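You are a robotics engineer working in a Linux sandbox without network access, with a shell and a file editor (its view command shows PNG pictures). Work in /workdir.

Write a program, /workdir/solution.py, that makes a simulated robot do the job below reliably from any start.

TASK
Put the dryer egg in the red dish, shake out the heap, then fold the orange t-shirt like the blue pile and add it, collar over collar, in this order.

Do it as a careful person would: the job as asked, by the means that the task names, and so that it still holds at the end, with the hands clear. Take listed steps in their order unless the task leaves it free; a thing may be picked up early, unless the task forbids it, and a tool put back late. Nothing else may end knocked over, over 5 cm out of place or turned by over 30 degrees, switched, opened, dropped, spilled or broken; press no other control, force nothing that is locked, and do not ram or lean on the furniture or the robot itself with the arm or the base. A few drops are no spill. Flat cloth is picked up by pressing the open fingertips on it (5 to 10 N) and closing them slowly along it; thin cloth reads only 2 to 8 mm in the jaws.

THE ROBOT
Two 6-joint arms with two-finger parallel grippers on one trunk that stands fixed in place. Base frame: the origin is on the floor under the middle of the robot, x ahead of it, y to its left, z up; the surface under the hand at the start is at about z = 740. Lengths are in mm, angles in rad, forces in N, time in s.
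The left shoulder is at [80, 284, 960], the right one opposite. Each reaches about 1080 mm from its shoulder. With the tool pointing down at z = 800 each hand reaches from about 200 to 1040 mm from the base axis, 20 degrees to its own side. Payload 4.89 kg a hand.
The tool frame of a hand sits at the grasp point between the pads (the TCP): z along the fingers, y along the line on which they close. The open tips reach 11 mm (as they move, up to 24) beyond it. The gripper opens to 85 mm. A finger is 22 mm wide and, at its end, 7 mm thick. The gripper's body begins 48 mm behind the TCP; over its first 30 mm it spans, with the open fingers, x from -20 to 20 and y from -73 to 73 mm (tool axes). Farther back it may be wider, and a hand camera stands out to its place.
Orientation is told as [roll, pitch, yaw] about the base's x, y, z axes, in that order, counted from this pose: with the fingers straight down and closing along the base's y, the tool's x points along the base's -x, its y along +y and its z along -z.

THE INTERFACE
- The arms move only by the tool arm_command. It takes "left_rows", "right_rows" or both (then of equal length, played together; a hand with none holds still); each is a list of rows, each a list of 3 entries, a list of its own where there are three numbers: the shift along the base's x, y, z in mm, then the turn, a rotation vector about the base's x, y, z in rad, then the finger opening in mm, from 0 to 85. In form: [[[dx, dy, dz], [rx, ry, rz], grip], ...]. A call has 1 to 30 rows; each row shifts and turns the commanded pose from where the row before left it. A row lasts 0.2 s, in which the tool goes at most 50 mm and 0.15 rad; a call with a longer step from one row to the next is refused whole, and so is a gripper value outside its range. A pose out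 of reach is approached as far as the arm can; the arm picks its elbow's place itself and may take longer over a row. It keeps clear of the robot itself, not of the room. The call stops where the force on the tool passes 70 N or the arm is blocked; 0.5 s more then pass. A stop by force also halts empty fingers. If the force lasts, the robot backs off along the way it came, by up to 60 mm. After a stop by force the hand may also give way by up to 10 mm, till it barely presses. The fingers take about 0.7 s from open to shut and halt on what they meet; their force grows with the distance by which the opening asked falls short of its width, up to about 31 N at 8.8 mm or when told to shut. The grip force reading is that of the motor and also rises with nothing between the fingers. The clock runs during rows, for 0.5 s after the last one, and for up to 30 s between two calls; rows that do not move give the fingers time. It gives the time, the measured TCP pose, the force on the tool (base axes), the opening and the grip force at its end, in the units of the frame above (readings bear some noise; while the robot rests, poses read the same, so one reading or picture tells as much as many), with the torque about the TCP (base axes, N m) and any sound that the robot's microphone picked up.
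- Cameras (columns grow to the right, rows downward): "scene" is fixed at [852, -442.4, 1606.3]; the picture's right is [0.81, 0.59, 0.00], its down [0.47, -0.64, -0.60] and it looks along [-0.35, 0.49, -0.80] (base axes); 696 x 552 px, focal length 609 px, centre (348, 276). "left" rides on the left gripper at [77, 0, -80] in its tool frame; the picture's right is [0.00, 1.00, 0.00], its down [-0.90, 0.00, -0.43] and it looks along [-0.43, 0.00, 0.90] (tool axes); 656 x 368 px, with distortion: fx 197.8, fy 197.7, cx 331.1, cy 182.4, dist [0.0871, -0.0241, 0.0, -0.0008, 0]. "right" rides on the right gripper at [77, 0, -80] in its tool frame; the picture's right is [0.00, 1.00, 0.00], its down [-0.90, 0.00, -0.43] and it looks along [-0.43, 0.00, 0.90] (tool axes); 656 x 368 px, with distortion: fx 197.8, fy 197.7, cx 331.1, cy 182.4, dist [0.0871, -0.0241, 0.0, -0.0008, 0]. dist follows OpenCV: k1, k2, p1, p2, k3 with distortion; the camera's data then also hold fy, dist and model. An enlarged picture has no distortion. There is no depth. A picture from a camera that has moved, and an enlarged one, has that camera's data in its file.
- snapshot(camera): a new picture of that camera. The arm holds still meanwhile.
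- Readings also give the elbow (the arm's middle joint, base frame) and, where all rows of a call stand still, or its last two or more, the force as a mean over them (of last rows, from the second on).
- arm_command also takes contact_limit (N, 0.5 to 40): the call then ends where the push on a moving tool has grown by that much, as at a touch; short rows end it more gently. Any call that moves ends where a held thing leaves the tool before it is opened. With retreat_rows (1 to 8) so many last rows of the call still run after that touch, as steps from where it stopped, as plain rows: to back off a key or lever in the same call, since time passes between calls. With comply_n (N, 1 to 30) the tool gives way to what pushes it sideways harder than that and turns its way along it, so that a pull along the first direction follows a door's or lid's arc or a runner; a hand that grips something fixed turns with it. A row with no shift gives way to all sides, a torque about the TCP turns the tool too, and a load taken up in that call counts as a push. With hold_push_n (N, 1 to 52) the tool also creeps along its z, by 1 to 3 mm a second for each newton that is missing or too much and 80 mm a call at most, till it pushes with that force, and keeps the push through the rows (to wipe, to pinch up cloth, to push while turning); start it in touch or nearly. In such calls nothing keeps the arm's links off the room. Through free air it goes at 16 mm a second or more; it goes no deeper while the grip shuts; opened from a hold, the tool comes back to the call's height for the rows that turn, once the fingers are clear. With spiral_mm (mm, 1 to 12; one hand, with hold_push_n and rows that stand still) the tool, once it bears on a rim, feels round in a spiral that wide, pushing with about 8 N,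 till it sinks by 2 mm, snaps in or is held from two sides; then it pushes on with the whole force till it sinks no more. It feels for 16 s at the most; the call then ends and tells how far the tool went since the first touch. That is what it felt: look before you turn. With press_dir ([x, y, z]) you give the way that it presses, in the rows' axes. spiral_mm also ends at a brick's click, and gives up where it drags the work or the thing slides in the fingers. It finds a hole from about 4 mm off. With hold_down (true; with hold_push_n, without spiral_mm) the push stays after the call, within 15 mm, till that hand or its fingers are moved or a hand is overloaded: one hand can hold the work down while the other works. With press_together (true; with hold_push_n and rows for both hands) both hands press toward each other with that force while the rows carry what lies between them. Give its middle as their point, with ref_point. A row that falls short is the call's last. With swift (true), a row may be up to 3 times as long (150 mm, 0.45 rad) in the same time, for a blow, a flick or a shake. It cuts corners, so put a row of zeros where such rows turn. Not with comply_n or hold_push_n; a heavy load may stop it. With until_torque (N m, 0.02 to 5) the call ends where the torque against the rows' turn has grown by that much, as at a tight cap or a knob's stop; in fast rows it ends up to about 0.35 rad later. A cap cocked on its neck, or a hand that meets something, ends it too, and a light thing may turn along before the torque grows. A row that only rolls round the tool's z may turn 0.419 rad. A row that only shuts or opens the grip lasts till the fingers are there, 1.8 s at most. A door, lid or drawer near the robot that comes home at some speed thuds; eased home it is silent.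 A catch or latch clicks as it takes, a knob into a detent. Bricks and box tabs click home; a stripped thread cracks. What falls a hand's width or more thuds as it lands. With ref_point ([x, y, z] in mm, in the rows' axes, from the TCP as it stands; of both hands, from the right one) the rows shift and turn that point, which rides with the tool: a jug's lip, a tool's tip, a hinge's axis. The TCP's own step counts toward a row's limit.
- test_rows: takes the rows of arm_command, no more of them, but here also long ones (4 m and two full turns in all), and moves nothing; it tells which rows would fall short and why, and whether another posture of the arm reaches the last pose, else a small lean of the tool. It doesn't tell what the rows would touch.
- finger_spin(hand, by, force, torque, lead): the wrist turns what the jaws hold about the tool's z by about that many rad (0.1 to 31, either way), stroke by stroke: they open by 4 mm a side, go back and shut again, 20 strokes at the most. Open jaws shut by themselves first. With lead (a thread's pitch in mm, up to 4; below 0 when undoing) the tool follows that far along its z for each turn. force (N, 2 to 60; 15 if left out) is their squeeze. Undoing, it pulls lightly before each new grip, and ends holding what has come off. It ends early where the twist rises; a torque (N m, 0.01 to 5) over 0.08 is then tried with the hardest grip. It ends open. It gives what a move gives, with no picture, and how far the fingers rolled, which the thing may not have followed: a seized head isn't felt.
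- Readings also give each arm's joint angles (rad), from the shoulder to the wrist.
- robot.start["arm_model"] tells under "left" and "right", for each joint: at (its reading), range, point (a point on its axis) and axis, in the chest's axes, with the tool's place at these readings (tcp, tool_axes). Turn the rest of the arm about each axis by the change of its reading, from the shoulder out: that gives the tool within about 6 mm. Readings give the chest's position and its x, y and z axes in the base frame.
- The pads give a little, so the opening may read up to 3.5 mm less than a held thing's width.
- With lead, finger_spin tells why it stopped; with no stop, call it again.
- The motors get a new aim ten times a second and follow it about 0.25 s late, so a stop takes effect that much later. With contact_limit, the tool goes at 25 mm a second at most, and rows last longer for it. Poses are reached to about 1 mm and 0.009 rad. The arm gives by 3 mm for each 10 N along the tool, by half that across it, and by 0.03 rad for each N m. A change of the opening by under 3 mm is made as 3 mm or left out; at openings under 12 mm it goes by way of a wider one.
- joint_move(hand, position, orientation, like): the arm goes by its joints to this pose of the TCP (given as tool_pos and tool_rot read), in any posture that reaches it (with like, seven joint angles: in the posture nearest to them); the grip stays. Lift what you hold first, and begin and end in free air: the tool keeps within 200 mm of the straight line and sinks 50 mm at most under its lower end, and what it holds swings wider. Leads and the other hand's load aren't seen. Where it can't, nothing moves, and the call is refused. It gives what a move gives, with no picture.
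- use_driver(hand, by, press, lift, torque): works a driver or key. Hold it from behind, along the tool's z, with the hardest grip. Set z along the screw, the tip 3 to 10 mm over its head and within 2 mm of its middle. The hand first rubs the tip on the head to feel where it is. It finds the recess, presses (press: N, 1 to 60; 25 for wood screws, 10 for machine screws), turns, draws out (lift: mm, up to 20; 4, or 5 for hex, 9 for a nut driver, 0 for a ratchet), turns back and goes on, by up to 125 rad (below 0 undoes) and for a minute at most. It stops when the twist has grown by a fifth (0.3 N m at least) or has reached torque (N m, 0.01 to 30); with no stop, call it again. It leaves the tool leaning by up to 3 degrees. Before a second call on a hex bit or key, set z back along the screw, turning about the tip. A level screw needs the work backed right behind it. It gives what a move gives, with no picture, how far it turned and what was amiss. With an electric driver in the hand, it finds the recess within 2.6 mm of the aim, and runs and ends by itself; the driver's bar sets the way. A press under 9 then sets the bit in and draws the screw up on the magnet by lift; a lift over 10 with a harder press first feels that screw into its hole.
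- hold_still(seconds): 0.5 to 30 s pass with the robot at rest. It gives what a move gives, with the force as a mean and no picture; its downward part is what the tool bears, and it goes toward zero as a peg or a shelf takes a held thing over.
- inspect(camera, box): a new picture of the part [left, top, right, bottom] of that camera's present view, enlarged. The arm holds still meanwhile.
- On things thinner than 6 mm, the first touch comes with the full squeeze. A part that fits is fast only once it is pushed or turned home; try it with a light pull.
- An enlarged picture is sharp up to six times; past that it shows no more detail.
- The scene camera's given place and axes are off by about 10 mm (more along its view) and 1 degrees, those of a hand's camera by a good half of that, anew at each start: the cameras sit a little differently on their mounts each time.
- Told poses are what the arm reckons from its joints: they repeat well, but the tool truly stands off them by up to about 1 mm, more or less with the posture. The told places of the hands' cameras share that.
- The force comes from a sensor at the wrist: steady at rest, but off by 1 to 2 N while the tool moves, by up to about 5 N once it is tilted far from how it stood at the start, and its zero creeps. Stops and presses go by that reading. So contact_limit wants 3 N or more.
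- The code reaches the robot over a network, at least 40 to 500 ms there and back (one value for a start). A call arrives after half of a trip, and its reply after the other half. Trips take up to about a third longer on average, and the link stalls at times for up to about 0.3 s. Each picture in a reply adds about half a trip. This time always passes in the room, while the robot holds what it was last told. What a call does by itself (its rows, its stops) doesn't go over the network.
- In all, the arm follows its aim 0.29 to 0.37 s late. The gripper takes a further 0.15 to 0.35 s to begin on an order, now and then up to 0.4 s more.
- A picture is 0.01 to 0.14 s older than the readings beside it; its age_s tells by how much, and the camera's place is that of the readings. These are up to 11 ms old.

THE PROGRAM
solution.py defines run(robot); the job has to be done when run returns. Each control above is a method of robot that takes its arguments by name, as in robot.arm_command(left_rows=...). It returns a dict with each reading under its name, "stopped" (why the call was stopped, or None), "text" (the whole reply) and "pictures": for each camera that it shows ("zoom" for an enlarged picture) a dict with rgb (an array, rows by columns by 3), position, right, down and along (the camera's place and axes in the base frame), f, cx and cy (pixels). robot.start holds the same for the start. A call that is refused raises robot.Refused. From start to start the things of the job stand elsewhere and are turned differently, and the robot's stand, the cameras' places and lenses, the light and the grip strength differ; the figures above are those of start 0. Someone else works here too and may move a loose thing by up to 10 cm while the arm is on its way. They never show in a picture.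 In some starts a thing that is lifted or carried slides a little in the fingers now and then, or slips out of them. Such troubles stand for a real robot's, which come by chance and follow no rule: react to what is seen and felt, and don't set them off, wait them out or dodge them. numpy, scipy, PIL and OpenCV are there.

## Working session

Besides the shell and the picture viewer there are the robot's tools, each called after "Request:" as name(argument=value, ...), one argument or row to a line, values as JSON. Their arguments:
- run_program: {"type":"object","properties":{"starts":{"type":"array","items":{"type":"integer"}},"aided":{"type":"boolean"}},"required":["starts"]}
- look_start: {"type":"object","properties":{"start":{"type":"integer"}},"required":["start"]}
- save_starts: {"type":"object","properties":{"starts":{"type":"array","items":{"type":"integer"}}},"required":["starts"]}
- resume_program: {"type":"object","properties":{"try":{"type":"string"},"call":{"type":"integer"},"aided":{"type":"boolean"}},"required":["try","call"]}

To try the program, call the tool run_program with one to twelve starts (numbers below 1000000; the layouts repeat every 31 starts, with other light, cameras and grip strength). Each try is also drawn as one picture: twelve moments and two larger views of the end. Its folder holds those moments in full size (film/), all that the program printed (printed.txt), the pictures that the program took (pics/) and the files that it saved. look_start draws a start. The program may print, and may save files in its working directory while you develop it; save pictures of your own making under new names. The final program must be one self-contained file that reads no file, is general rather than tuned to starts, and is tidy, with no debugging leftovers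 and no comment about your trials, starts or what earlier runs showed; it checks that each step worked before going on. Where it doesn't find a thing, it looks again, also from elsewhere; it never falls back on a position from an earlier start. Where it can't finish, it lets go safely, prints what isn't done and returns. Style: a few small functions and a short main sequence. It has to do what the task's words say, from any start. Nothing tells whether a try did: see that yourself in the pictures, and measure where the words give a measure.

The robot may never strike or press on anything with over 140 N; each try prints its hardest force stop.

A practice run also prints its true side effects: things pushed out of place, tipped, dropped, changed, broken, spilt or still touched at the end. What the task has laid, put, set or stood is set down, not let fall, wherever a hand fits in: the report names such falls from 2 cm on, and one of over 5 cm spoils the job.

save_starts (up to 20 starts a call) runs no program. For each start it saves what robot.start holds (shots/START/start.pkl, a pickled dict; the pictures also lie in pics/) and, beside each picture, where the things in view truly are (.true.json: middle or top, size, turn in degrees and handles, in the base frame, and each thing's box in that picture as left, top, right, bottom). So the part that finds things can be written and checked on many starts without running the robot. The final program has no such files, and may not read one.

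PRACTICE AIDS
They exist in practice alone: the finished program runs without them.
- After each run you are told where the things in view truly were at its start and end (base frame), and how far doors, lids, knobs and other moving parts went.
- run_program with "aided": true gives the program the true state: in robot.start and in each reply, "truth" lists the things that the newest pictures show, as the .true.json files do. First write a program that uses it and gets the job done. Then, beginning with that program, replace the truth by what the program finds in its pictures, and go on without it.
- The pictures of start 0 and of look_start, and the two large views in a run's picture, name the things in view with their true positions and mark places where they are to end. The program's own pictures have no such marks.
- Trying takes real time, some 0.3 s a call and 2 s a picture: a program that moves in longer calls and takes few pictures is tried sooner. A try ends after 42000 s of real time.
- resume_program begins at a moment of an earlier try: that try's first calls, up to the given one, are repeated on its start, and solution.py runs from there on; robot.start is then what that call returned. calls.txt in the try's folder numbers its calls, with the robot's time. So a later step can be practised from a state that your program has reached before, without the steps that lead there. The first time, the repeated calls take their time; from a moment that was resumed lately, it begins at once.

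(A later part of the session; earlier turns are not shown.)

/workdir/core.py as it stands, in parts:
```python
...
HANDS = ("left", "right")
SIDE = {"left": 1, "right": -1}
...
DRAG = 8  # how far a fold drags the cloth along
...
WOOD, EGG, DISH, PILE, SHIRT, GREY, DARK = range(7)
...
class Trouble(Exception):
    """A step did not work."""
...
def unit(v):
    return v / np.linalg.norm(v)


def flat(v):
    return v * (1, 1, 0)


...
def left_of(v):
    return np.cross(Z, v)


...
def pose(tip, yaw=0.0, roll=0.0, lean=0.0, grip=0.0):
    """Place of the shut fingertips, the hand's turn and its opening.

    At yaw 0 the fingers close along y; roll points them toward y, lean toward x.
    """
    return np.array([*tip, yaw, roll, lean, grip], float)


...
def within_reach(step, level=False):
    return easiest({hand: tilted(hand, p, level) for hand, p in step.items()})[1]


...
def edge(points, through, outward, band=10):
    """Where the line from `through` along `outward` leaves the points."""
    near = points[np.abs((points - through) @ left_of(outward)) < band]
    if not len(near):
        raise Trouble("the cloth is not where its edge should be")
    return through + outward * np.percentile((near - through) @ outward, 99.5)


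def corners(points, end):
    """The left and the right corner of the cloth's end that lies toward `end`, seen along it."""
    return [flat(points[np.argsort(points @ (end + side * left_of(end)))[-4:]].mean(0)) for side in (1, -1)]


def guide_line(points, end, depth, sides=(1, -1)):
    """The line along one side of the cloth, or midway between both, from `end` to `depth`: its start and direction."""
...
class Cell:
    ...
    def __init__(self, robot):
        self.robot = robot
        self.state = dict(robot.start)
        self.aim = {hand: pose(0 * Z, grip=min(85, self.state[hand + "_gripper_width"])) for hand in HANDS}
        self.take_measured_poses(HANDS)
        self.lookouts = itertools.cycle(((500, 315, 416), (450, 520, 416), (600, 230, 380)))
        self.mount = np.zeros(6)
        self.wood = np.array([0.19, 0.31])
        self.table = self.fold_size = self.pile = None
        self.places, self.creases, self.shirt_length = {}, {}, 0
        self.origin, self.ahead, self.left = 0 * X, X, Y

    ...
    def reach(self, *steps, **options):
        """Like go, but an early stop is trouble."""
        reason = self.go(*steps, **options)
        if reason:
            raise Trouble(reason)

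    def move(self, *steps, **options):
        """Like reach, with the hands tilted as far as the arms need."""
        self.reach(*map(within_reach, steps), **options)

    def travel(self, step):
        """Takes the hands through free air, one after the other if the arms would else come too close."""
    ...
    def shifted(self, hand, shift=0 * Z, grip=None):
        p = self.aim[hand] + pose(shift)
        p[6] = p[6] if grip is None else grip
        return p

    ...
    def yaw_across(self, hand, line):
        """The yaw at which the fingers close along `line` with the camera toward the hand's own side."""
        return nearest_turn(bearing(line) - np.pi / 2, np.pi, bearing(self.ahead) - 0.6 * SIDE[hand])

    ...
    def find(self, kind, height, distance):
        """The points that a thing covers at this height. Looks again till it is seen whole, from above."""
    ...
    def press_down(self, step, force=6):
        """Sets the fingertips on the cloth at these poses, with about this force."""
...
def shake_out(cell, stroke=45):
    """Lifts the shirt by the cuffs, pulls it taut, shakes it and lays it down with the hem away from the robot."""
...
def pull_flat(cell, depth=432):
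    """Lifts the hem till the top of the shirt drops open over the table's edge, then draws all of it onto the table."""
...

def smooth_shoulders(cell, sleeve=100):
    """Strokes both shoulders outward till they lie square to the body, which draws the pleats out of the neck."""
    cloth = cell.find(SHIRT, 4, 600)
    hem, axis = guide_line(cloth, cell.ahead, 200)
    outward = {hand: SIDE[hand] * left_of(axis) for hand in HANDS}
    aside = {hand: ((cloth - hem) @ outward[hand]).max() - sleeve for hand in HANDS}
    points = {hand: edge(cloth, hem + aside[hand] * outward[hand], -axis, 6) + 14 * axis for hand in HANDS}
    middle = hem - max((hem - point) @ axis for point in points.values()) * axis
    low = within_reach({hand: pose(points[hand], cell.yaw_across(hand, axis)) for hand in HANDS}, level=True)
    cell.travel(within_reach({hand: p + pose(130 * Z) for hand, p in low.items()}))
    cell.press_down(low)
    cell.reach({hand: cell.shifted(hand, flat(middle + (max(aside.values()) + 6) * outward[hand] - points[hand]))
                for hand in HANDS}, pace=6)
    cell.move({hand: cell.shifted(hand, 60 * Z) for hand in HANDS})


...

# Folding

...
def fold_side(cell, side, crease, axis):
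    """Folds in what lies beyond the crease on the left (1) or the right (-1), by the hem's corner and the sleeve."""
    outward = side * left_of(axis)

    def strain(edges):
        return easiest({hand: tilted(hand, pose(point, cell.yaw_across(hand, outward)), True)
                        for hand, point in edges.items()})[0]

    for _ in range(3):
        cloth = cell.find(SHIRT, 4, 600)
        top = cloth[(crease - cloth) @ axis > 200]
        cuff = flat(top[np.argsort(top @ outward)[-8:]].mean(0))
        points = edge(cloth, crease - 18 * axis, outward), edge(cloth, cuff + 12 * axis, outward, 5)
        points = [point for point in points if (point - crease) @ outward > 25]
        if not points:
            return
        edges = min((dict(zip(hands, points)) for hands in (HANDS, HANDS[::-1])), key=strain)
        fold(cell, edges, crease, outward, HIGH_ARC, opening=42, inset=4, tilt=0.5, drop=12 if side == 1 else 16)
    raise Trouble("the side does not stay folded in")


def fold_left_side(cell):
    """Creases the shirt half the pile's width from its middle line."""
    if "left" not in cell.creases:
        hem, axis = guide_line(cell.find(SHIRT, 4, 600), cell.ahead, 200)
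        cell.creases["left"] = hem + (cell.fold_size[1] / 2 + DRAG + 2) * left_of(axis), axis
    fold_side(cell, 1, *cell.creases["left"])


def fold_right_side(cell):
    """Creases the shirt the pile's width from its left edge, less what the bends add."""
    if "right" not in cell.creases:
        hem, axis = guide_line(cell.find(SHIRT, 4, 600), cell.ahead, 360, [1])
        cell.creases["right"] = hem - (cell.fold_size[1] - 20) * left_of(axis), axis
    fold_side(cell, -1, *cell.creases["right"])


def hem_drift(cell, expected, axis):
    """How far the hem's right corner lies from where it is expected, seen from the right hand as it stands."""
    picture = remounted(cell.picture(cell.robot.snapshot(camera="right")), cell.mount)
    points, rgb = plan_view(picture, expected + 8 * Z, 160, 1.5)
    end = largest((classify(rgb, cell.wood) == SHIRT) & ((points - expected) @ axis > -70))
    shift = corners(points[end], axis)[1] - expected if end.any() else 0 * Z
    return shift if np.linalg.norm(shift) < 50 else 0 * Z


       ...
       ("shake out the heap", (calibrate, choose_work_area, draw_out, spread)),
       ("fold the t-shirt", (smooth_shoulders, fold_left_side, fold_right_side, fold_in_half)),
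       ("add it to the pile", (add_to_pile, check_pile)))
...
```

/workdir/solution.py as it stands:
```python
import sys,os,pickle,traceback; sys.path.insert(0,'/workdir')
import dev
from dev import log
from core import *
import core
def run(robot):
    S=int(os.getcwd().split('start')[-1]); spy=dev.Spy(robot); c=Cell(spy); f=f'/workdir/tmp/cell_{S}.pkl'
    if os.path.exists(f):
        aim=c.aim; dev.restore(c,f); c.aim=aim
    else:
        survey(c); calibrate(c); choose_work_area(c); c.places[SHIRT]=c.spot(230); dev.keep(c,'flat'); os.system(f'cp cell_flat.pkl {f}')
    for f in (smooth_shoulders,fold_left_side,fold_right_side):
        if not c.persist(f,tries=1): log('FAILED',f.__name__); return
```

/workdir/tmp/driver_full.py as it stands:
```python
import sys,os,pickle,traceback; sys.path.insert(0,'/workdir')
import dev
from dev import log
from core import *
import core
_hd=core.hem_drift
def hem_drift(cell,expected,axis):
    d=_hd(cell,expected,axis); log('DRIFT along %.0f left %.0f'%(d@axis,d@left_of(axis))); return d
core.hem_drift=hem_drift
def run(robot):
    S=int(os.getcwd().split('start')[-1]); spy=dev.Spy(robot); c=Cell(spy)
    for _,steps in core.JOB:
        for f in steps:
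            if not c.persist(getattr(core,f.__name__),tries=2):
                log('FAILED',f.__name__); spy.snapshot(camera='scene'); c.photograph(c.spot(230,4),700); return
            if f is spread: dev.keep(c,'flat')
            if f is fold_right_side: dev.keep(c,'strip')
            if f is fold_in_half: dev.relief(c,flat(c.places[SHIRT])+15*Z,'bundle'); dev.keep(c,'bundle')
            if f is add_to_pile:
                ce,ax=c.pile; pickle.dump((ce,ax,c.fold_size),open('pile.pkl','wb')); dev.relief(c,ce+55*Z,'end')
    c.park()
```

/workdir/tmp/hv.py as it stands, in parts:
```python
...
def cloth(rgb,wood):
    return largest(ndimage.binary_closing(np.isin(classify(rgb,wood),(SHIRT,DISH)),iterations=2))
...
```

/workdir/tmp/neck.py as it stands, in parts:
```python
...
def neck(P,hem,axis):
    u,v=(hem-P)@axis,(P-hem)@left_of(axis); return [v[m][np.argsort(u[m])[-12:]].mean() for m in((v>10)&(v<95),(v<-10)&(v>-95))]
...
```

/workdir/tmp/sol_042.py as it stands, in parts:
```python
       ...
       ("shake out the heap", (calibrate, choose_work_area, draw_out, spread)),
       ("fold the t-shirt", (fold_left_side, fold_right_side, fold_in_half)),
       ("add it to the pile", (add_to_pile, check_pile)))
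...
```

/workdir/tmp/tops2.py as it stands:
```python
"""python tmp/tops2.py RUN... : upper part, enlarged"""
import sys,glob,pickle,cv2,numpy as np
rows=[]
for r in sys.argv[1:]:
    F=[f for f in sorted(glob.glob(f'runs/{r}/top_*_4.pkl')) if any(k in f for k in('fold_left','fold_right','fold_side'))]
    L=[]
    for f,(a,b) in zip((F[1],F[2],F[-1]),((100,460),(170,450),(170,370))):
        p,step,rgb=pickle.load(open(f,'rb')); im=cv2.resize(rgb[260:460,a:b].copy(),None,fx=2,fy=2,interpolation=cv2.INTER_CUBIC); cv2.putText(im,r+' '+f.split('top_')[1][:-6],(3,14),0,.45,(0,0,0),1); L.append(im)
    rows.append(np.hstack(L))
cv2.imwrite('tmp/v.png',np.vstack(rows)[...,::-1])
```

View /workdir/tmp/v.png

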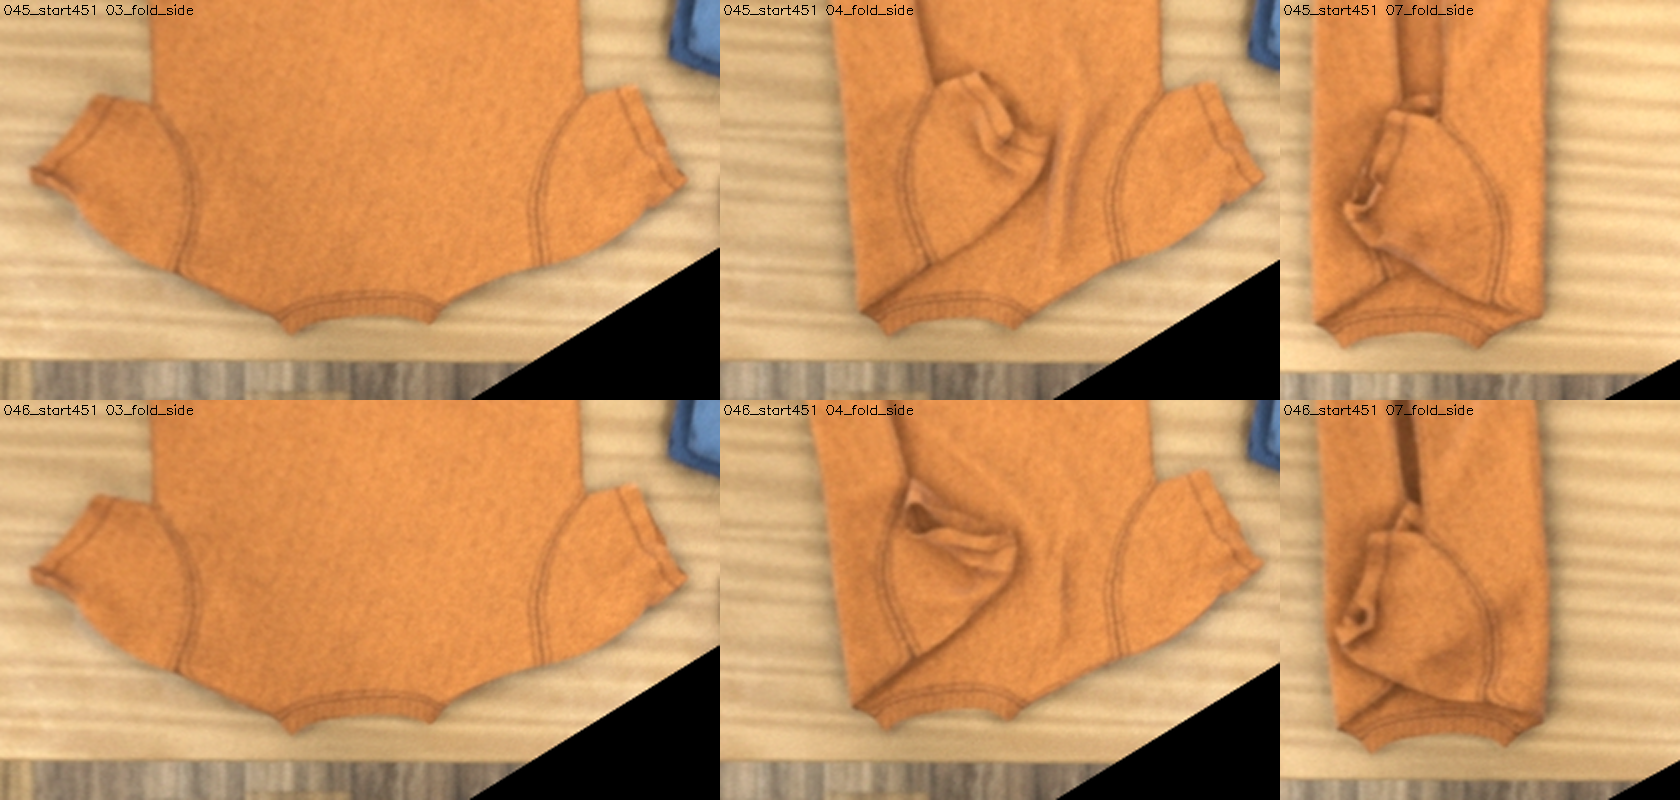

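```bash
cd /workdir && python - <<'E'
s=open('core.py').read()
s=s.replace("cuff + 12 * axis","cuff + 24 * axis")
s=s.replace('''def corners(points, end):
    """The left and the right corner of the cloth's end that lies toward `end`, seen along it."""
    return [flat(points[np.argsort(points @ (end + side * left_of(end)))[-4:]].mean(0)) for side in (1, -1)]
''','''def outermost(points, direction):
    return flat(points[np.argsort(points @ direction)[-4:]].mean(0))


def corners(points, end, splay=1.0):
    """The left and the right corner of the cloth's end that lies toward `end`, seen along it."""
    return [outermost(points, end + side * splay * left_of(end)) for side in (1, -1)]
''')
s=s.replace('''        top = cloth[(crease - cloth) @ axis > 200]
        cuff = flat(top[np.argsort(top @ outward)[-8:]].mean(0))
''','''        cuff = outermost(cloth[(crease - cloth) @ axis > 200], outward)
''')
old='''        hem, axis = guide_line(cell.find(SHIRT, 4, 600), cell.ahead, 200)
        cell.creases["left"] = hem + (cell.fold_size[1] / 2 + DRAG + 2) * left_of(axis), axis
'''
new='''        cloth = cell.find(SHIRT, 4, 600)
        hem, axis = guide_line(cloth, cell.ahead, 200)
        axis = unit(hem - np.mean(corners(cloth, -axis, 0.17), 0))
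        cell.creases["left"] = hem + (cell.fold_size[1] / 2 + DRAG - 2) * left_of(axis), axis
'''
assert old in s
s=s.replace(old,new).replace("half the pile's width from its middle line.","half the pile's width from the line through hem and neck.")
s=s.replace("drop=12 if side == 1 else 16)","drop=11 if side == 1 else 15)")
open('core.py','w').write(s)
E
python judge.py '042_*' 300 6 b | cut -c1-120
```

```text
042_start435 pile 227x182 -14x+16 -6d fill 0.85 F-15 N-11 L+7 R+12 stick [10, 8, 1, 4] 
042_start440 pile 217x177 -6x+4 +0d fill 0.91 F-8 N-3 L+10 R-9 stick [10, 1, 1, 2] 
042_start442 pile 218x178 +3x-3 +0d fill 0.87 F-3 N-3 L-4 R-4 stick [15, 1, 4, 3] 
042_start443 pile 219x177 -1x+6 -4d fill 0.91 F+1 N-10 L+6 R+1 stick [11, 3, 1, 1] 
042_start449 pile 220x179 -8x+9 +5d fill 0.91 F-13 N+2 L+9 R-1 stick [10, 2, 1, 2] 
042_start451 pile 217x177 -2x+1 +6d fill 0.88 F-11 N+1 L+8 R-4 stick [14, 2, 3, 6] 
042_start456 pile 217x176 -12x+15 +10d fill 0.88 F-7 N+4 L+5 R+6 stick [14, 1, 3, 3] 
042_start459 pile 223x181 -3x+8 -1d fill 0.89 F-7 N-2 L+9 R-5 stick [11, 1, 4, 7] 
042_start460 pile 223x182 -0x+15 +5d fill 0.90 F-1 N-2 L+2 R+9 stick [13, 1, 3, 4] 
042_start461 pile 223x181 -10x+10 +1d fill 0.91 F-4 N-11 L+14 R-9 stick [10, 2, 2, 3] 
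042_start463 pile 219x177 -1x-6 +2d fill 0.90 F-8 N-1 L+4 R-11 stick [11, 2, 1, 2] 
042_start464 pile 224x182 -4x+15 +4d fill 0.89 F-2 N-2 L+10 R+3 stick [15, 2, 1, 2] 
```

Request:
resume_program(
  try="042_start451",
  call=71,
  aided=false,
)

```text
start 451: the program ran to its end; ended at 208 s after 37 calls; force stops 0; side effects: none; picture: runs/047_start451/film.png
truly, at the start (base frame, mm): dryer egg middle [576.0, -85.0, 761.0], turned 155.0 degrees; egg dish top [595.0, -329.0, 745.0], turned -85.0 degrees; orange t-shirt middle [705.0, 394.0, 771.0], its own corners (two of the hem, then the upper outer ends) [[675.0, 378.0, 748.0], [701.0, 375.0, 741.0], [774.0, 316.0, 741.0], [665.0, 489.0, 742.0]], the middle of its top edge [746.0, 416.0, 742.0], 21% lying open; red dish middle [595.0, -329.0, 755.0], turned -85.0 degrees
truly, at the end (base frame, mm): dryer egg middle [599.0, -329.0, 766.0], turned 134.0 degrees; egg dish top [595.0, -329.0, 745.0], turned -85.0 degrees; orange t-shirt middle [733.0, 25.0, 747.0], its own corners (two of the hem, then the upper outer ends) [[952.0, 48.0, 756.0], [947.0, 28.0, 752.0], [620.0, 89.0, 770.0], [636.0, -14.0, 757.0]], the middle of its top edge [538.0, 17.0, 742.0], 49% lying open
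```

```bash
cd /workdir && python tmp/tops2.py 046_start451 047_start451; python tmp/neck.py '04[5-7]_*'; grep -n "\] pinch<fold\|let_go<fold<" runs/047_start451/log.txt | cut -c1-220
```

```text
045_start451 flat L437 l253 r237 neck +11(w102) | strip L434 neck +11(w99) widths [164 174 174 174 172 171]
046_start451 flat L436 l255 r236 neck +13(w101) | strip L436 neck +6(w99) widths [154 160 165 166 165 160]
047_start451 flat L436 l254 r236 neck +11(w102) | strip L434 neck -7(w99) widths [152 165 171 174 174 173]
14:17 [170.3|127] pinch<fold<fold_side<fold_left_side L[925 157 767] r[0.0, -0.13, 0.01] w2.3 F[ 0.7 -1.2  6.7] R[659 220 769] r[-0.0, -0.39, 0.0] w2.3 F[ 0.1 -2.2  8.7] 
17:20 [176.2|211] let_go<fold<fold_side<fold_left_side L[920  46 776] r[0.34, -0.35, -0.11] w40.6 F[-1.  -0.7  0.3] R[669 -27 772] r[0.5, -0.0, 0.01] w41.0 F[0.5 1.5 2.4] 
18:21 [177.4|222] let_go<fold<fold_side<fold_left_side L[911  38 843] r[0.34, -0.35, -0.11] w40.6 F[-0.7 -0.8  0.8] R[669 -40 838] r[0.5, -0.0, 0.01] w40.6 F[ 0.  -0.5 -0.5] 
25:31 [196.1|281] pinch<fold<fold_side<fold_right_side L[ 657 -213  768] r[0.0, -0.65, 0.09] w2.7 F[-0.9 -1.   5.6] R[ 946 -128  769] r[0.0, -0.33, 0.09] w2.7 F[0.3 1.6 7.4] 
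28:34 [202.8|367] let_go<fold<fold_side<fold_right_side L[646  75 777] r[-0.5, -0.0, 0.09] w40.6 F[ 1.  -1.2  1.2] R[928  34 779] r[-0.36, -0.44, 0.25] w40.6 F[-0.3 -0.4  1.3] 
29:35 [203.9|379] let_go<fold<fold_side<fold_right_side L[641  90 843] r[-0.62, -0.13, 0.18] w40.6 F[ 0.3 -0.7  0. ] R[914  40 846] r[-0.34, -0.54, 0.26] w40.6 F[0.2 0.6 0.6] 
```

View /workdir/tmp/v.png

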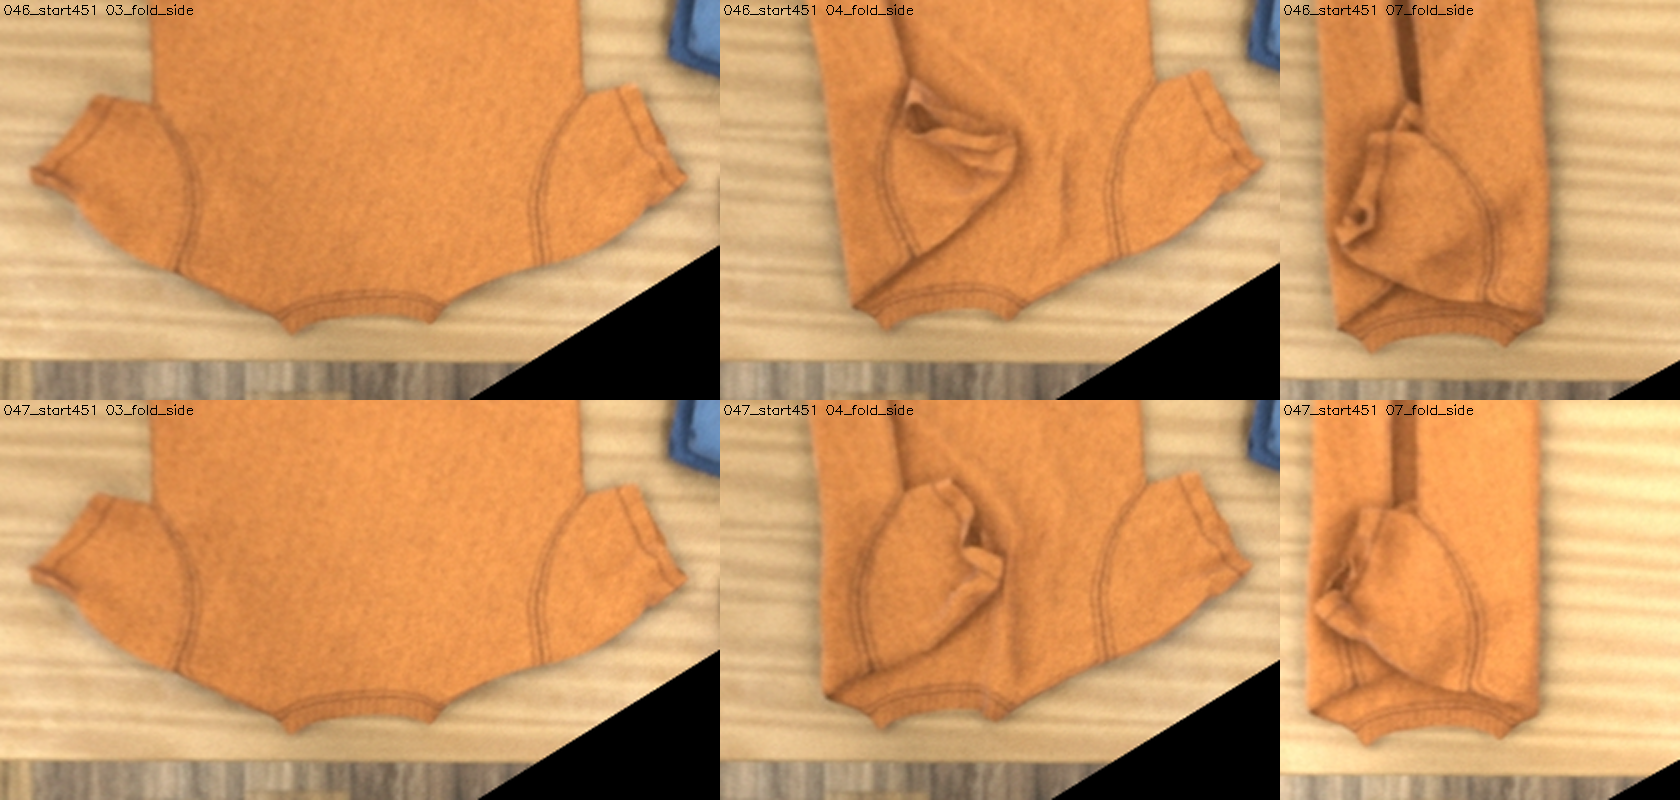

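```bash
cd /workdir && sed -n 60,100p mock.py; cp tmp/driver_full.py solution.py; seq 0 30 | xargs -P 2 -n 1 python mock.py 2>&1 | cut -c1-200 | head -90
```

```text
    B,A=[pt(p) for p in sh['own_corners'][2:]]; u=core.unit(A-B); st=dict(n=0)
    def survey(c):
        c.travel(core.within_reach({h:core.pose((500,315*core.SIDE[h],416),lean=0.3,grip=85) for h in core.HANDS}))
        c.table=(ce,ah,350,600); c.places={core.EGG:egg,core.DISH:dish,core.PILE:pile,core.SHIRT:heap}
    core.survey=survey
    def near_edge(c,near,ahead): c.photograph(near+60*ahead,400,core.bearing(ahead)); return near,ahead
    core.near_edge=near_edge
    box=lambda a,b:[(a,b),(-a,b),(-a,-b),(a,-b)]
    def find(c,kind,height,distance):
        near=core.flat(c.places[kind]); c.photograph(near+height*Z,distance)
        who=inspect.stack(0)[1]; f=who.function
        if kind==core.DISH: return poly(box(50,50),dish,heading(core.bearing(ah)+0.2))
        if kind==core.EGG: return poly(box(23,29),near,heading(-0.3))
        if kind==core.PILE: return poly([(90,110),(-90,110),(-90,-95),(-55,-110),(0,-98),(55,-110),(90,-95)],pile,pax)
        if f=='draw_out': return poly([(-18,20),(-18,-20),(100,-90),(215,-10),(215,50),(100,90)],B,-left_of(u))
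        if f=='shake_out': return poly([(-18,20),(-18,-20),(200,-40),(315,-5),(315,60),(200,120)],B-160*e-36*ah,-left_of(core.unit(u+2*e)))
        if f=='pull_flat': return shape('a',c.spot(295),ah)
        if f=='fold_left_side': return shape('b',c.spot(437),ah)
        if f=='fold_right_side': return shape('c',c.spot(437),ah)
        if f=='fold_side': l=who.frame.f_locals; return shape(('b','c','strip')[(l['side']==-1)+l['_']],c.spot(437),ah)
        if f=='fold_in_half' and height==6: return shape('strip',c.spot(450),ah)
        if f in('draw_onto','fold_in_half'): return poly(box(90,110),near,ah)
        if f in('lies_flat','spread'): return shape('b',c.spot(437),ah)
        return poly(box(90,110),pile,pax)
    def calibrate(c):
        egg=core.flat(c.places[core.EGG])+26*Z; toward=core.bearing(egg-core.SHOULDER['right'])
        for turn,distance,lean,aside in((-1.5,420,0,0),(-1.5,220,-.4,0),(0,420,0,130),(1.5,220,.3,0),(1.5,420,0,0),(0,420,.3,-130)):
            c.photograph(egg+aside*left_of(heading(toward)),distance,toward+turn,lean)
    _f=core.fold
    core.fold=lambda *a,**k:_f(*a,**{x:y for x,y in k.items() if x!='drift'})
    core.Cell.find=find; core.calibrate=calibrate
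    m=Mock(k); runpy.run_path('/workdir/solution.py')['run'](m); print(start,f'(L{k}) ok',m.n,'calls',round(m.t),'s',*[l.strip() for l in open('log.txt') if l.startswith(('FAIL',))]); print(*m.bad,sep='\n') if m.bad else 0
if __name__=='__main__':
    for a in sys.argv[1:]: dry(*map(int,a.split(':')))
0 (L0) ok 106 calls 234 s
   call 52 travel<smooth_shoulders<persist: spare [30, 102] gap -16 q6 1.70 lean 0.00 ends [[701, -292, 898], [680, -288, 885]]
   call 53 press_down<smooth_shoulders<persist: spare [38, 171] gap -39 q6 1.66 lean 0.00 ends [[700, -290, 791], [700, -283, 789]]
   call 54 press_down<smooth_shoulders<persist: spare [63, 274] gap -39 q6 1.60 lean 0.58 ends [[700, -290, 766], [700, -283, 764]]
   call 55 smooth_shoulders<persist: spare [65, 275] gap -38 q6 1.61 lean 0.58 ends [[700, -284, 766], [700, -289, 764]]
   call 56 smooth_shoulders<persist: spare [22, 150] gap -33 q6 1.67 lean 0.00 ends [[703, -287, 829], [680, -294, 815]]
   call 57 travel<photograph<find<fold_left_side<persist: spare [31, 87] gap -6 q6 1.78 lean 0.00 ends [[330, 580, 1064], [627, -19, 1240]]
1 (L1) ok 106 calls 232 s
   call 13 travel<photograph<calibrate<persist: spare [34, -1] gap 397 q6 1.78 lean 0.00 ends [[330, 580, 1064], [877, -229, 1094]]
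   call 17 travel<photograph<calibrate<persist: spare [34, -5] gap 433 q6 1.78 lean 0.00 ends [[330, 580, 1064], [893, -316, 1099]]
   call 52 travel<smooth_shoulders<persist: spare [-33, 69] gap -26 q6 1.93 lean 0.00 ends [[992, -193, 892], [976, -195, 889]]
   call 53 press_down<smooth_shoulders<persist: spare [-76, -31] gap -39 q6 2.11 lean 0.00 ends [[998, -197, 791], [994, -192, 790]]
   call 54 press_down<smooth_shoulders<persist: spare [-78, -30] gap -39 q6 2.11 lean 0.65 ends [[998, -197, 766], [994, -192, 765]]
   call 55 smooth_shoulders<persist: spare [-75, -32] gap -39 q6 2.11 lean 0.65 ends [[994, -192, 766], [997, -197, 765]]
   call 56 smooth_shoulders<persist: spare [-58, -13] gap -33 q6 2.11 lean 0.00 ends [[989, -189, 823], [990, -198, 825]]
   call 57 travel<photograph<find<fold_left_side<persist: spare [7, 50] gap -11 q6 2.03 lean 0.00 ends [[330, 580, 1064], [488, 160, 1240]]
   call 87 let_go<fold<<lambda><fold_in_half<persist: spare [293, 0] gap 87 q6 1.68 lean 0.00 ends [[580, 388, 776], [680, 266, 780]]
   call 100 let_go<draw_onto<add_to_pile<persist: spare [0] gap 452 q6 0.40 lean 0.00 ends [[1105, -226, 811]]
3 (L3) ok 105 calls 236 s
   call 52 travel<smooth_shoulders<persist: spare [-169, 131] gap -26 q6 2.38 lean 0.00 ends [[454, -765, 892], [464, -774, 895]]
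   call 53 press_down<smooth_shoulders<persist: spare [-212, 246] gap -39 q6 2.51 lean 0.00 ends [[455, -772, 791], [455, -767, 789]]
   call 54 press_down<smooth_shoulders<persist: spare [-213, 246] gap -39 q6 2.51 lean 0.65 ends [[455, -772, 766], [455, -767, 764]]
   call 55 smooth_shoulders<persist: spare [-210, 248] gap -38 q6 2.52 lean 0.65 ends [[455, -766, 766], [455, -773, 764]]
   call 56 smooth_shoulders<persist: spare [-196, 249] gap -30 q6 2.50 lean 0.00 ends [[454, -760, 823], [463, -780, 825]]
   call 57 travel<photograph<find<fold_left_side<persist: spare [-124, 130] gap 7 q6 2.36 lean 0.00 ends [[330, 580, 1064], [460, -125, 1255]]
   call 70 travel<pinch<fold<<lambda><fold_side: spare [3, 170] gap 35 q6 1.63 lean 0.00 ends [[398, -326, 894], [671, -263, 895]]
2 (L2) ok 106 calls 229 s
   call 52 travel<smooth_shoulders<persist: spare [8, 24] gap -20 q6 1.97 lean 0.00 ends [[569, -393, 896], [551, -392, 887]]
   call 53 press_down<smooth_shoulders<persist: spare [64, 47] gap -39 q6 2.01 lean 0.00 ends [[571, -397, 791], [570, -391, 790]]
   call 54 press_down<smooth_shoulders<persist: spare [64, 232] gap -39 q6 1.96 lean 0.52 ends [[571, -397, 766], [570, -391, 765]]
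   call 55 smooth_shoulders<persist: spare [66, 233] gap -38 q6 1.98 lean 0.52 ends [[570, -391, 766], [571, -397, 765]]
   call 56 smooth_shoulders<persist: spare [69, 42] gap -33 q6 2.02 lean 0.00 ends [[570, -391, 826], [554, -397, 818]]
   call 57 travel<photograph<find<fold_left_side<persist: spare [14, 49] gap -7 q6 1.90 lean 0.00 ends [[330, 580, 1064], [561, -15, 1255]]
4 (L4) ok 105 calls 233 s
   call 52 travel<smooth_shoulders<persist: spare [-92, 83] gap -13 q6 2.39 lean 0.00 ends [[430, -683, 892], [428, -710, 896]]
   call 53 press_down<smooth_shoulders<persist: spare [-138, 223] gap -21 q6 2.42 lean 0.00 ends [[431, -690, 791], [426, -709, 791]]
   call 54 press_down<smooth_shoulders<persist: spare [-138, 223] gap -21 q6 2.42 lean 0.65 ends [[431, -690, 766], [426, -709, 766]]
   call 55 smooth_shoulders<persist: spare [-136, 226] gap -12 q6 2.44 lean 0.65 ends [[432, -685, 766], [423, -720, 766]]
   call 56 smooth_shoulders<persist: spare [-119, 234] gap -2 q6 2.43 lean 0.00 ends [[431, -677, 822], [425, -721, 826]]
   call 57 travel<photograph<find<fold_left_side<persist: spare [-44, 83] gap 27 q6 2.36 lean 0.00 ends [[330, 580, 1064], [412, -75, 1255]]
5 (L5) ok 106 calls 231 s
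   call 52 travel<smooth_shoulders<persist: spare [32, 84] gap -15 q6 1.69 lean 0.00 ends [[704, -241, 899], [682, -238, 886]]
   call 53 press_down<smooth_shoulders<persist: spare [46, 184] gap -39 q6 1.59 lean 0.00 ends [[701, -238, 791], [701, -231, 789]]
   call 54 press_down<smooth_shoulders<persist: spare [94, 259] gap -39 q6 1.49 lean 0.58 ends [[701, -238, 766], [701, -231, 764]]
   call 55 smooth_shoulders<persist: spare [98, 262] gap -34 q6 1.50 lean 0.58 ends [[701, -232, 766], [701, -237, 764]]
   call 56 smooth_shoulders<persist: spare [26, 165] gap -33 q6 1.60 lean 0.00 ends [[706, -236, 830], [682, -244, 816]]
   call 57 travel<photograph<find<fold_left_side<persist: spare [33, 67] gap -5 q6 1.78 lean 0.00 ends [[330, 580, 1064], [630, 22, 1240]]
7 (L7) ok 106 calls 226 s
   call 52 travel<smooth_shoulders<persist: spare [15, 79] gap -25 q6 1.70 lean 0.00 ends [[544, -198, 896], [558, -193, 899]]
   call 53 press_down<smooth_shoulders<persist: spare [133, 216] gap -39 q6 1.68 lean 0.00 ends [[548, -204, 789], [548, -197, 791]]
   call 54 press_down<smooth_shoulders<persist: spare [134, 216] gap -39 q6 1.68 lean 0.58 ends [[548, -204, 764], [548, -197, 766]]
   call 55 smooth_shoulders<persist: spare [139, 215] gap -34 q6 1.70 lean 0.58 ends [[548, -198, 764], [548, -203, 766]]
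   call 56 smooth_shoulders<persist: spare [166, 215] gap -33 q6 1.70 lean 0.00 ends [[538, -181, 822], [548, -203, 826]]
   call 57 travel<photograph<find<fold_left_side<persist: spare [-17, 54] gap 11 q6 1.78 lean 0.00 ends [[330, 580, 1064], [529, 92, 1250]]
6 (L6) ok 106 calls 235 s
   call 52 travel<smooth_shoulders<persist: spare [28, 39] gap -21 q6 1.71 lean 0.00 ends [[724, -291, 896], [707, -292, 887]]
   call 53 press_down<smooth_shoulders<persist: spare [22, 196] gap -39 q6 1.52 lean 0.00 ends [[725, -292, 791], [727, -287, 789]]
   call 54 press_down<smooth_shoulders<persist: spare [22, 248] gap -39 q6 1.38 lean 0.58 ends [[725, -292, 766], [727, -287, 764]]
   call 55 smooth_shoulders<persist: spare [23, 250] gap -38 q6 1.39 lean 0.58 ends [[726, -287, 766], [725, -293, 764]]
   call 56 smooth_shoulders<persist: spare [24, 177] gap -32 q6 1.54 lean 0.00 ends [[726, -287, 826], [706, -298, 817]]
   call 57 travel<photograph<find<fold_left_side<persist: spare [30, 20] gap -3 q6 1.78 lean 0.00 ends [[330, 580, 1064], [668, 2, 1250]]
8 (L8) ok 106 calls 231 s
   call 52 travel<smooth_shoulders<persist: spare [29, 96] gap -14 q6 1.72 lean 0.00 ends [[732, -259, 896], [726, -285, 896]]
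   call 53 press_down<smooth_shoulders<persist: spare [33, 294] gap -14 q6 1.54 lean 0.00 ends [[732, -259, 791], [726, -285, 791]]
   call 54 press_down<smooth_shoulders<persist: spare [36, 302] gap -14 q6 1.54 lean 0.65 ends [[732, -259, 766], [726, -285, 766]]
   call 55 smooth_shoulders<persist: spare [37, 304] gap -5 q6 1.56 lean 0.65 ends [[733, -254, 766], [723, -296, 766]]
   call 56 smooth_shoulders<persist: spare [38, 302] gap 3 q6 1.56 lean 0.00 ends [[733, -254, 826], [723, -296, 826]]
   call 61 press_down<pinch<fold<<lambda>: spare [64, 81] gap 33 q6 0.76 lean 0.58 ends [[916, 229, 763], [634, 293, 765]]
   call 62 pinch<fold<<lambda><fold_side: spare [65, 81] gap 38 q6 0.76 lean 0.58 ends [[916, 229, 763], [634, 293, 765]]
9 (L9) ok 106 calls 231 s
   call 52 travel<smooth_shoulders<persist: spare [19, 86] gap -18 q6 1.73 lean 0.00 ends [[652, -396, 895], [634, -393, 884]]
   call 53 press_down<smooth_shoulders<persist: spare [17, 110] gap -39 q6 1.75 lean 0.00 ends [[653, -397, 791], [654, -392, 789]]
   call 54 press_down<smooth_shoulders<persist: spare [16, 314] gap -39 q6 1.70 lean 0.65 ends [[653, -397, 766], [654, -392, 764]]
   call 55 smooth_shoulders<persist: spare [18, 314] gap -38 q6 1.71 lean 0.65 ends [[654, -391, 766], [653, -398, 764]]
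   call 56 smooth_shoulders<persist: spare [21, 90] gap -32 q6 1.76 lean 0.00 ends [[654, -391, 826], [633, -399, 814]]
   call 57 travel<photograph<find<fold_left_side<persist: spare [21, 69] gap -6 q6 1.78 lean 0.00 ends [[330, 580, 1064], [617, -41, 1250]]
   call 87 let_go<fold<<lambda><fold_in_half<persist: spare [1, 28] gap 93 q6 1.38 lean 0.00 ends [[819, 82, 779], [817, -79, 780]]
10 (L10) ok 106 calls 226 s
   call 52 travel<smooth_shoulders<persist: spare [22, 79] gap -16 q6 1.74 lean 0.00 ends [[627, -293, 896], [607, -292, 884]]
   call 53 press_down<smooth_shoulders<persist: spare [114, 98] gap -39 q6 1.75 lean 0.00 ends [[627, -293, 791], [626, -287, 789]]
   call 54 press_down<smooth_shoulders<persist: spare [118, 302] gap -39 q6 1.69 lean 0.58 ends [[627, -293, 766], [626, -287, 764]]
   call 55 smooth_shoulders<persist: spare [120, 301] gap -38 q6 1.70 lean 0.58 ends [[627, -287, 766], [627, -293, 764]]
   call 56 smooth_shoulders<persist: spare [103, 78] gap -33 q6 1.76 lean 0.00 ends [[628, -289, 828], [608, -298, 814]]
   call 57 travel<photograph<find<fold_left_side<persist: spare [24, 70] gap -5 q6 1.78 lean 0.00 ends [[330, 580, 1064], [572, 17, 1250]]
11 (L11) ok 106 calls 229 s
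   call 52 travel<smooth_shoulders<persist: spare [12, 33] gap -19 q6 1.86 lean 0.00 ends [[571, -319, 896], [553, -319, 885]]
   call 53 press_down<smooth_shoulders<persist: spare [137, 56] gap -38 q6 1.88 lean 0.00 ends [[572, -321, 791], [571, -315, 789]]
   call 54 press_down<smooth_shoulders<persist: spare [136, 242] gap -38 q6 1.83 lean 0.58 ends [[572, -321, 766], [571, -315, 764]]
   call 55 smooth_shoulders<persist: spare [139, 242] gap -38 q6 1.84 lean 0.58 ends [[571, -314, 766], [572, -321, 764]]
   call 56 smooth_shoulders<persist: spare [143, 33] gap -32 q6 1.89 lean 0.00 ends [[571, -314, 826], [554, -325, 815]]
```

```bash
cd /workdir && python - <<'E'
s=open('core.py').read()
a=s.index('def smooth_shoulders'); b=s.index('# Folding')
new='''def smooth_shoulders(cell, cloth, hem, axis, sleeve=100):
    """Strokes both shoulders outward till they lie square to the body, which draws the pleats out of the neck."""
    outward = {hand: SIDE[hand] * left_of(axis) for hand in HANDS}
    aside = {hand: ((cloth - hem) @ outward[hand]).max() - sleeve for hand in HANDS}
    points = {hand: edge(cloth, hem + aside[hand] * outward[hand], -axis, 6) + 14 * axis for hand in HANDS}
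    middle = hem - max((hem - point) @ axis for point in points.values()) * axis
    low = within_reach({hand: pose(points[hand], cell.yaw_across(hand, axis)) for hand in HANDS}, level=True)
    cell.travel(within_reach({hand: p + pose(130 * Z) for hand, p in low.items()}))
    cell.press_down(low)
    cell.reach({hand: cell.shifted(hand, flat(middle + (max(aside.values()) + 6) * outward[hand] - points[hand]))
                for hand in HANDS}, pace=6)
    cell.move({hand: cell.shifted(hand, 60 * Z) for hand in HANDS})


def open_outline(cell):
    """The points, the hem's middle and the axis of the spread shirt, once its outline shows that it lies open."""
    cloth = cell.find(SHIRT, 4, 600)
    hem, axis = guide_line(cloth, cell.ahead, 200)
    across, (length, width) = (cloth - hem) @ left_of(axis), cell.fold_size
    if (np.ptp(cloth @ axis) < 1.8 * length or min(across.max(), -across.min()) < 0.9 * width
            or np.linalg.norm(np.subtract(*corners(cloth, axis))) < 1.55 * width):
        raise Trouble("the shirt does not lie flat")
    return cloth, hem, axis


def spread(cell):
    """Shakes the shirt out, lays it flat and smooths it till the collar's tips lie well apart."""
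    shake_out(cell)
    pull_flat(cell)
    cloth, hem, axis = open_outline(cell)
    for share in (0.48, 0.4):
        smooth_shoulders(cell, cloth, hem, axis)
        cloth, hem, axis = open_outline(cell)
        tips = corners(cloth, -axis, 0.17)
        if np.linalg.norm(np.subtract(*tips)) > share * cell.fold_size[1]:
            cell.middle_line = hem, unit(hem - np.mean(tips, 0))
            return
    raise Trouble("the neck stays pleated")


'''
s=s[:a]+new+s[b:]
a=s.index('def fold_left_side'); b=s.index('def hem_drift')
new='''def fold_left_side(cell):
    """Creases the shirt half the pile's width from its middle line."""
    hem, axis = cell.middle_line
    fold_side(cell, 1, hem + (cell.fold_size[1] / 2 + DRAG - 2) * left_of(axis), axis)


def fold_right_side(cell):
    """Creases the shirt the pile's width from its left edge, less what the bends add."""
    cell.left_edge = cell.left_edge or guide_line(cell.find(SHIRT, 4, 600), cell.ahead, 360, [1])
    hem, axis = cell.left_edge
    fold_side(cell, -1, hem - (cell.fold_size[1] - 20) * left_of(axis), axis)


'''
s=s[:a]+new+s[b:]
s=s.replace('(smooth_shoulders, fold_left_side,','(fold_left_side,')
s=s.replace('''        self.table = self.fold_size = self.pile = None
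        self.places, self.creases, self.shirt_length = {}, {}, 0
''','''        self.table = self.fold_size = self.pile = self.middle_line = self.left_edge = None
        self.places, self.shirt_length = {}, 0
''')
open('core.py','w').write(s)
m=open('mock.py').read()
m=m.replace("if f in('lies_flat','spread')","if f in('lies_flat','spread','open_outline')")
open('mock.py','w').write(m)
E
grep -n "creases" core.py; seq 0 30 | xargs -P 2 -n 1 python mock.py 2>&1 | cut -c1-170 | grep -v "calibrate" | head -90
```

```text
0 (L0) ok 105 calls 226 s
1 (L1) ok 105 calls 224 s
   call 86 let_go<fold<<lambda><fold_in_half<persist: spare [293, 0] gap 87 q6 1.68 lean 0.00 ends [[580, 388, 776], [680, 266, 780]]
   call 99 let_go<draw_onto<add_to_pile<persist: spare [0] gap 452 q6 0.40 lean 0.00 ends [[1105, -226, 811]]
2 (L2) ok 105 calls 222 s
3 (L3) ok 104 calls 227 s
   call 69 travel<pinch<fold<<lambda><fold_side: spare [3, 170] gap 35 q6 1.63 lean 0.00 ends [[398, -326, 894], [671, -263, 895]]
4 (L4) ok 104 calls 225 s
5 (L5) ok 105 calls 224 s
6 (L6) ok 105 calls 227 s
7 (L7) ok 105 calls 219 s
8 (L8) ok 105 calls 225 s
   call 60 press_down<pinch<fold<<lambda>: spare [64, 81] gap 33 q6 0.76 lean 0.58 ends [[916, 229, 763], [634, 293, 765]]
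   call 61 pinch<fold<<lambda><fold_side: spare [65, 81] gap 38 q6 0.76 lean 0.58 ends [[916, 229, 763], [634, 293, 765]]
9 (L9) ok 105 calls 222 s
   call 86 let_go<fold<<lambda><fold_in_half<persist: spare [1, 28] gap 93 q6 1.38 lean 0.00 ends [[819, 82, 779], [817, -79, 780]]
10 (L10) ok 105 calls 219 s
11 (L11) ok 105 calls 221 s
12 (L12) ok 105 calls 222 s
   call 86 let_go<fold<<lambda><fold_in_half<persist: spare [1, 9] gap 83 q6 1.40 lean 0.00 ends [[801, 108, 777], [800, -51, 779]]
13 (L13) ok 105 calls 221 s
14 (L14) ok 104 calls 221 s
15 (L15) ok 105 calls 221 s
16 (L16) ok 105 calls 231 s
   call 60 press_down<pinch<fold<<lambda>: spare [66, 91] gap 39 q6 0.68 lean 0.58 ends [[960, 182, 765], [684, 246, 765]]
   call 61 pinch<fold<<lambda><fold_side: spare [66, 91] gap 40 q6 0.68 lean 0.58 ends [[960, 182, 765], [684, 246, 765]]
17 (L17) ok 105 calls 227 s
   call 86 let_go<fold<<lambda><fold_in_half<persist: spare [2, 16] gap 93 q6 1.40 lean 0.00 ends [[826, 101, 779], [824, -60, 780]]
18 (L18) ok 104 calls 220 s
19 (L19) ok 105 calls 222 s
20 (L20) ok 105 calls 221 s
   call 86 let_go<fold<<lambda><fold_in_half<persist: spare [2, 4] gap 80 q6 1.45 lean 0.00 ends [[788, 153, 776], [784, -6, 779]]
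21 (L21) ok 105 calls 221 s
22 (L22) ok 104 calls 220 s
23 (L23) ok 105 calls 219 s
24 (L24) ok 105 calls 224 s
25 (L25) ok 105 calls 227 s
26 (L26) ok 104 calls 220 s
27 (L27) ok 105 calls 223 s
   call 60 press_down<pinch<fold<<lambda>: spare [58, 32] gap 34 q6 0.81 lean 0.58 ends [[917, 287, 763], [634, 351, 765]]
   call 61 pinch<fold<<lambda><fold_side: spare [58, 32] gap 39 q6 0.81 lean 0.58 ends [[917, 287, 763], [634, 351, 765]]
28 (L28) ok 105 calls 221 s
29 (L29) ok 105 calls 224 s
30 (L30) ok 105 calls 227 s
```

```bash
cd /workdir && cp core.py solution.py && cp core.py tmp/sol_048.py
```

```text
(no output)
```

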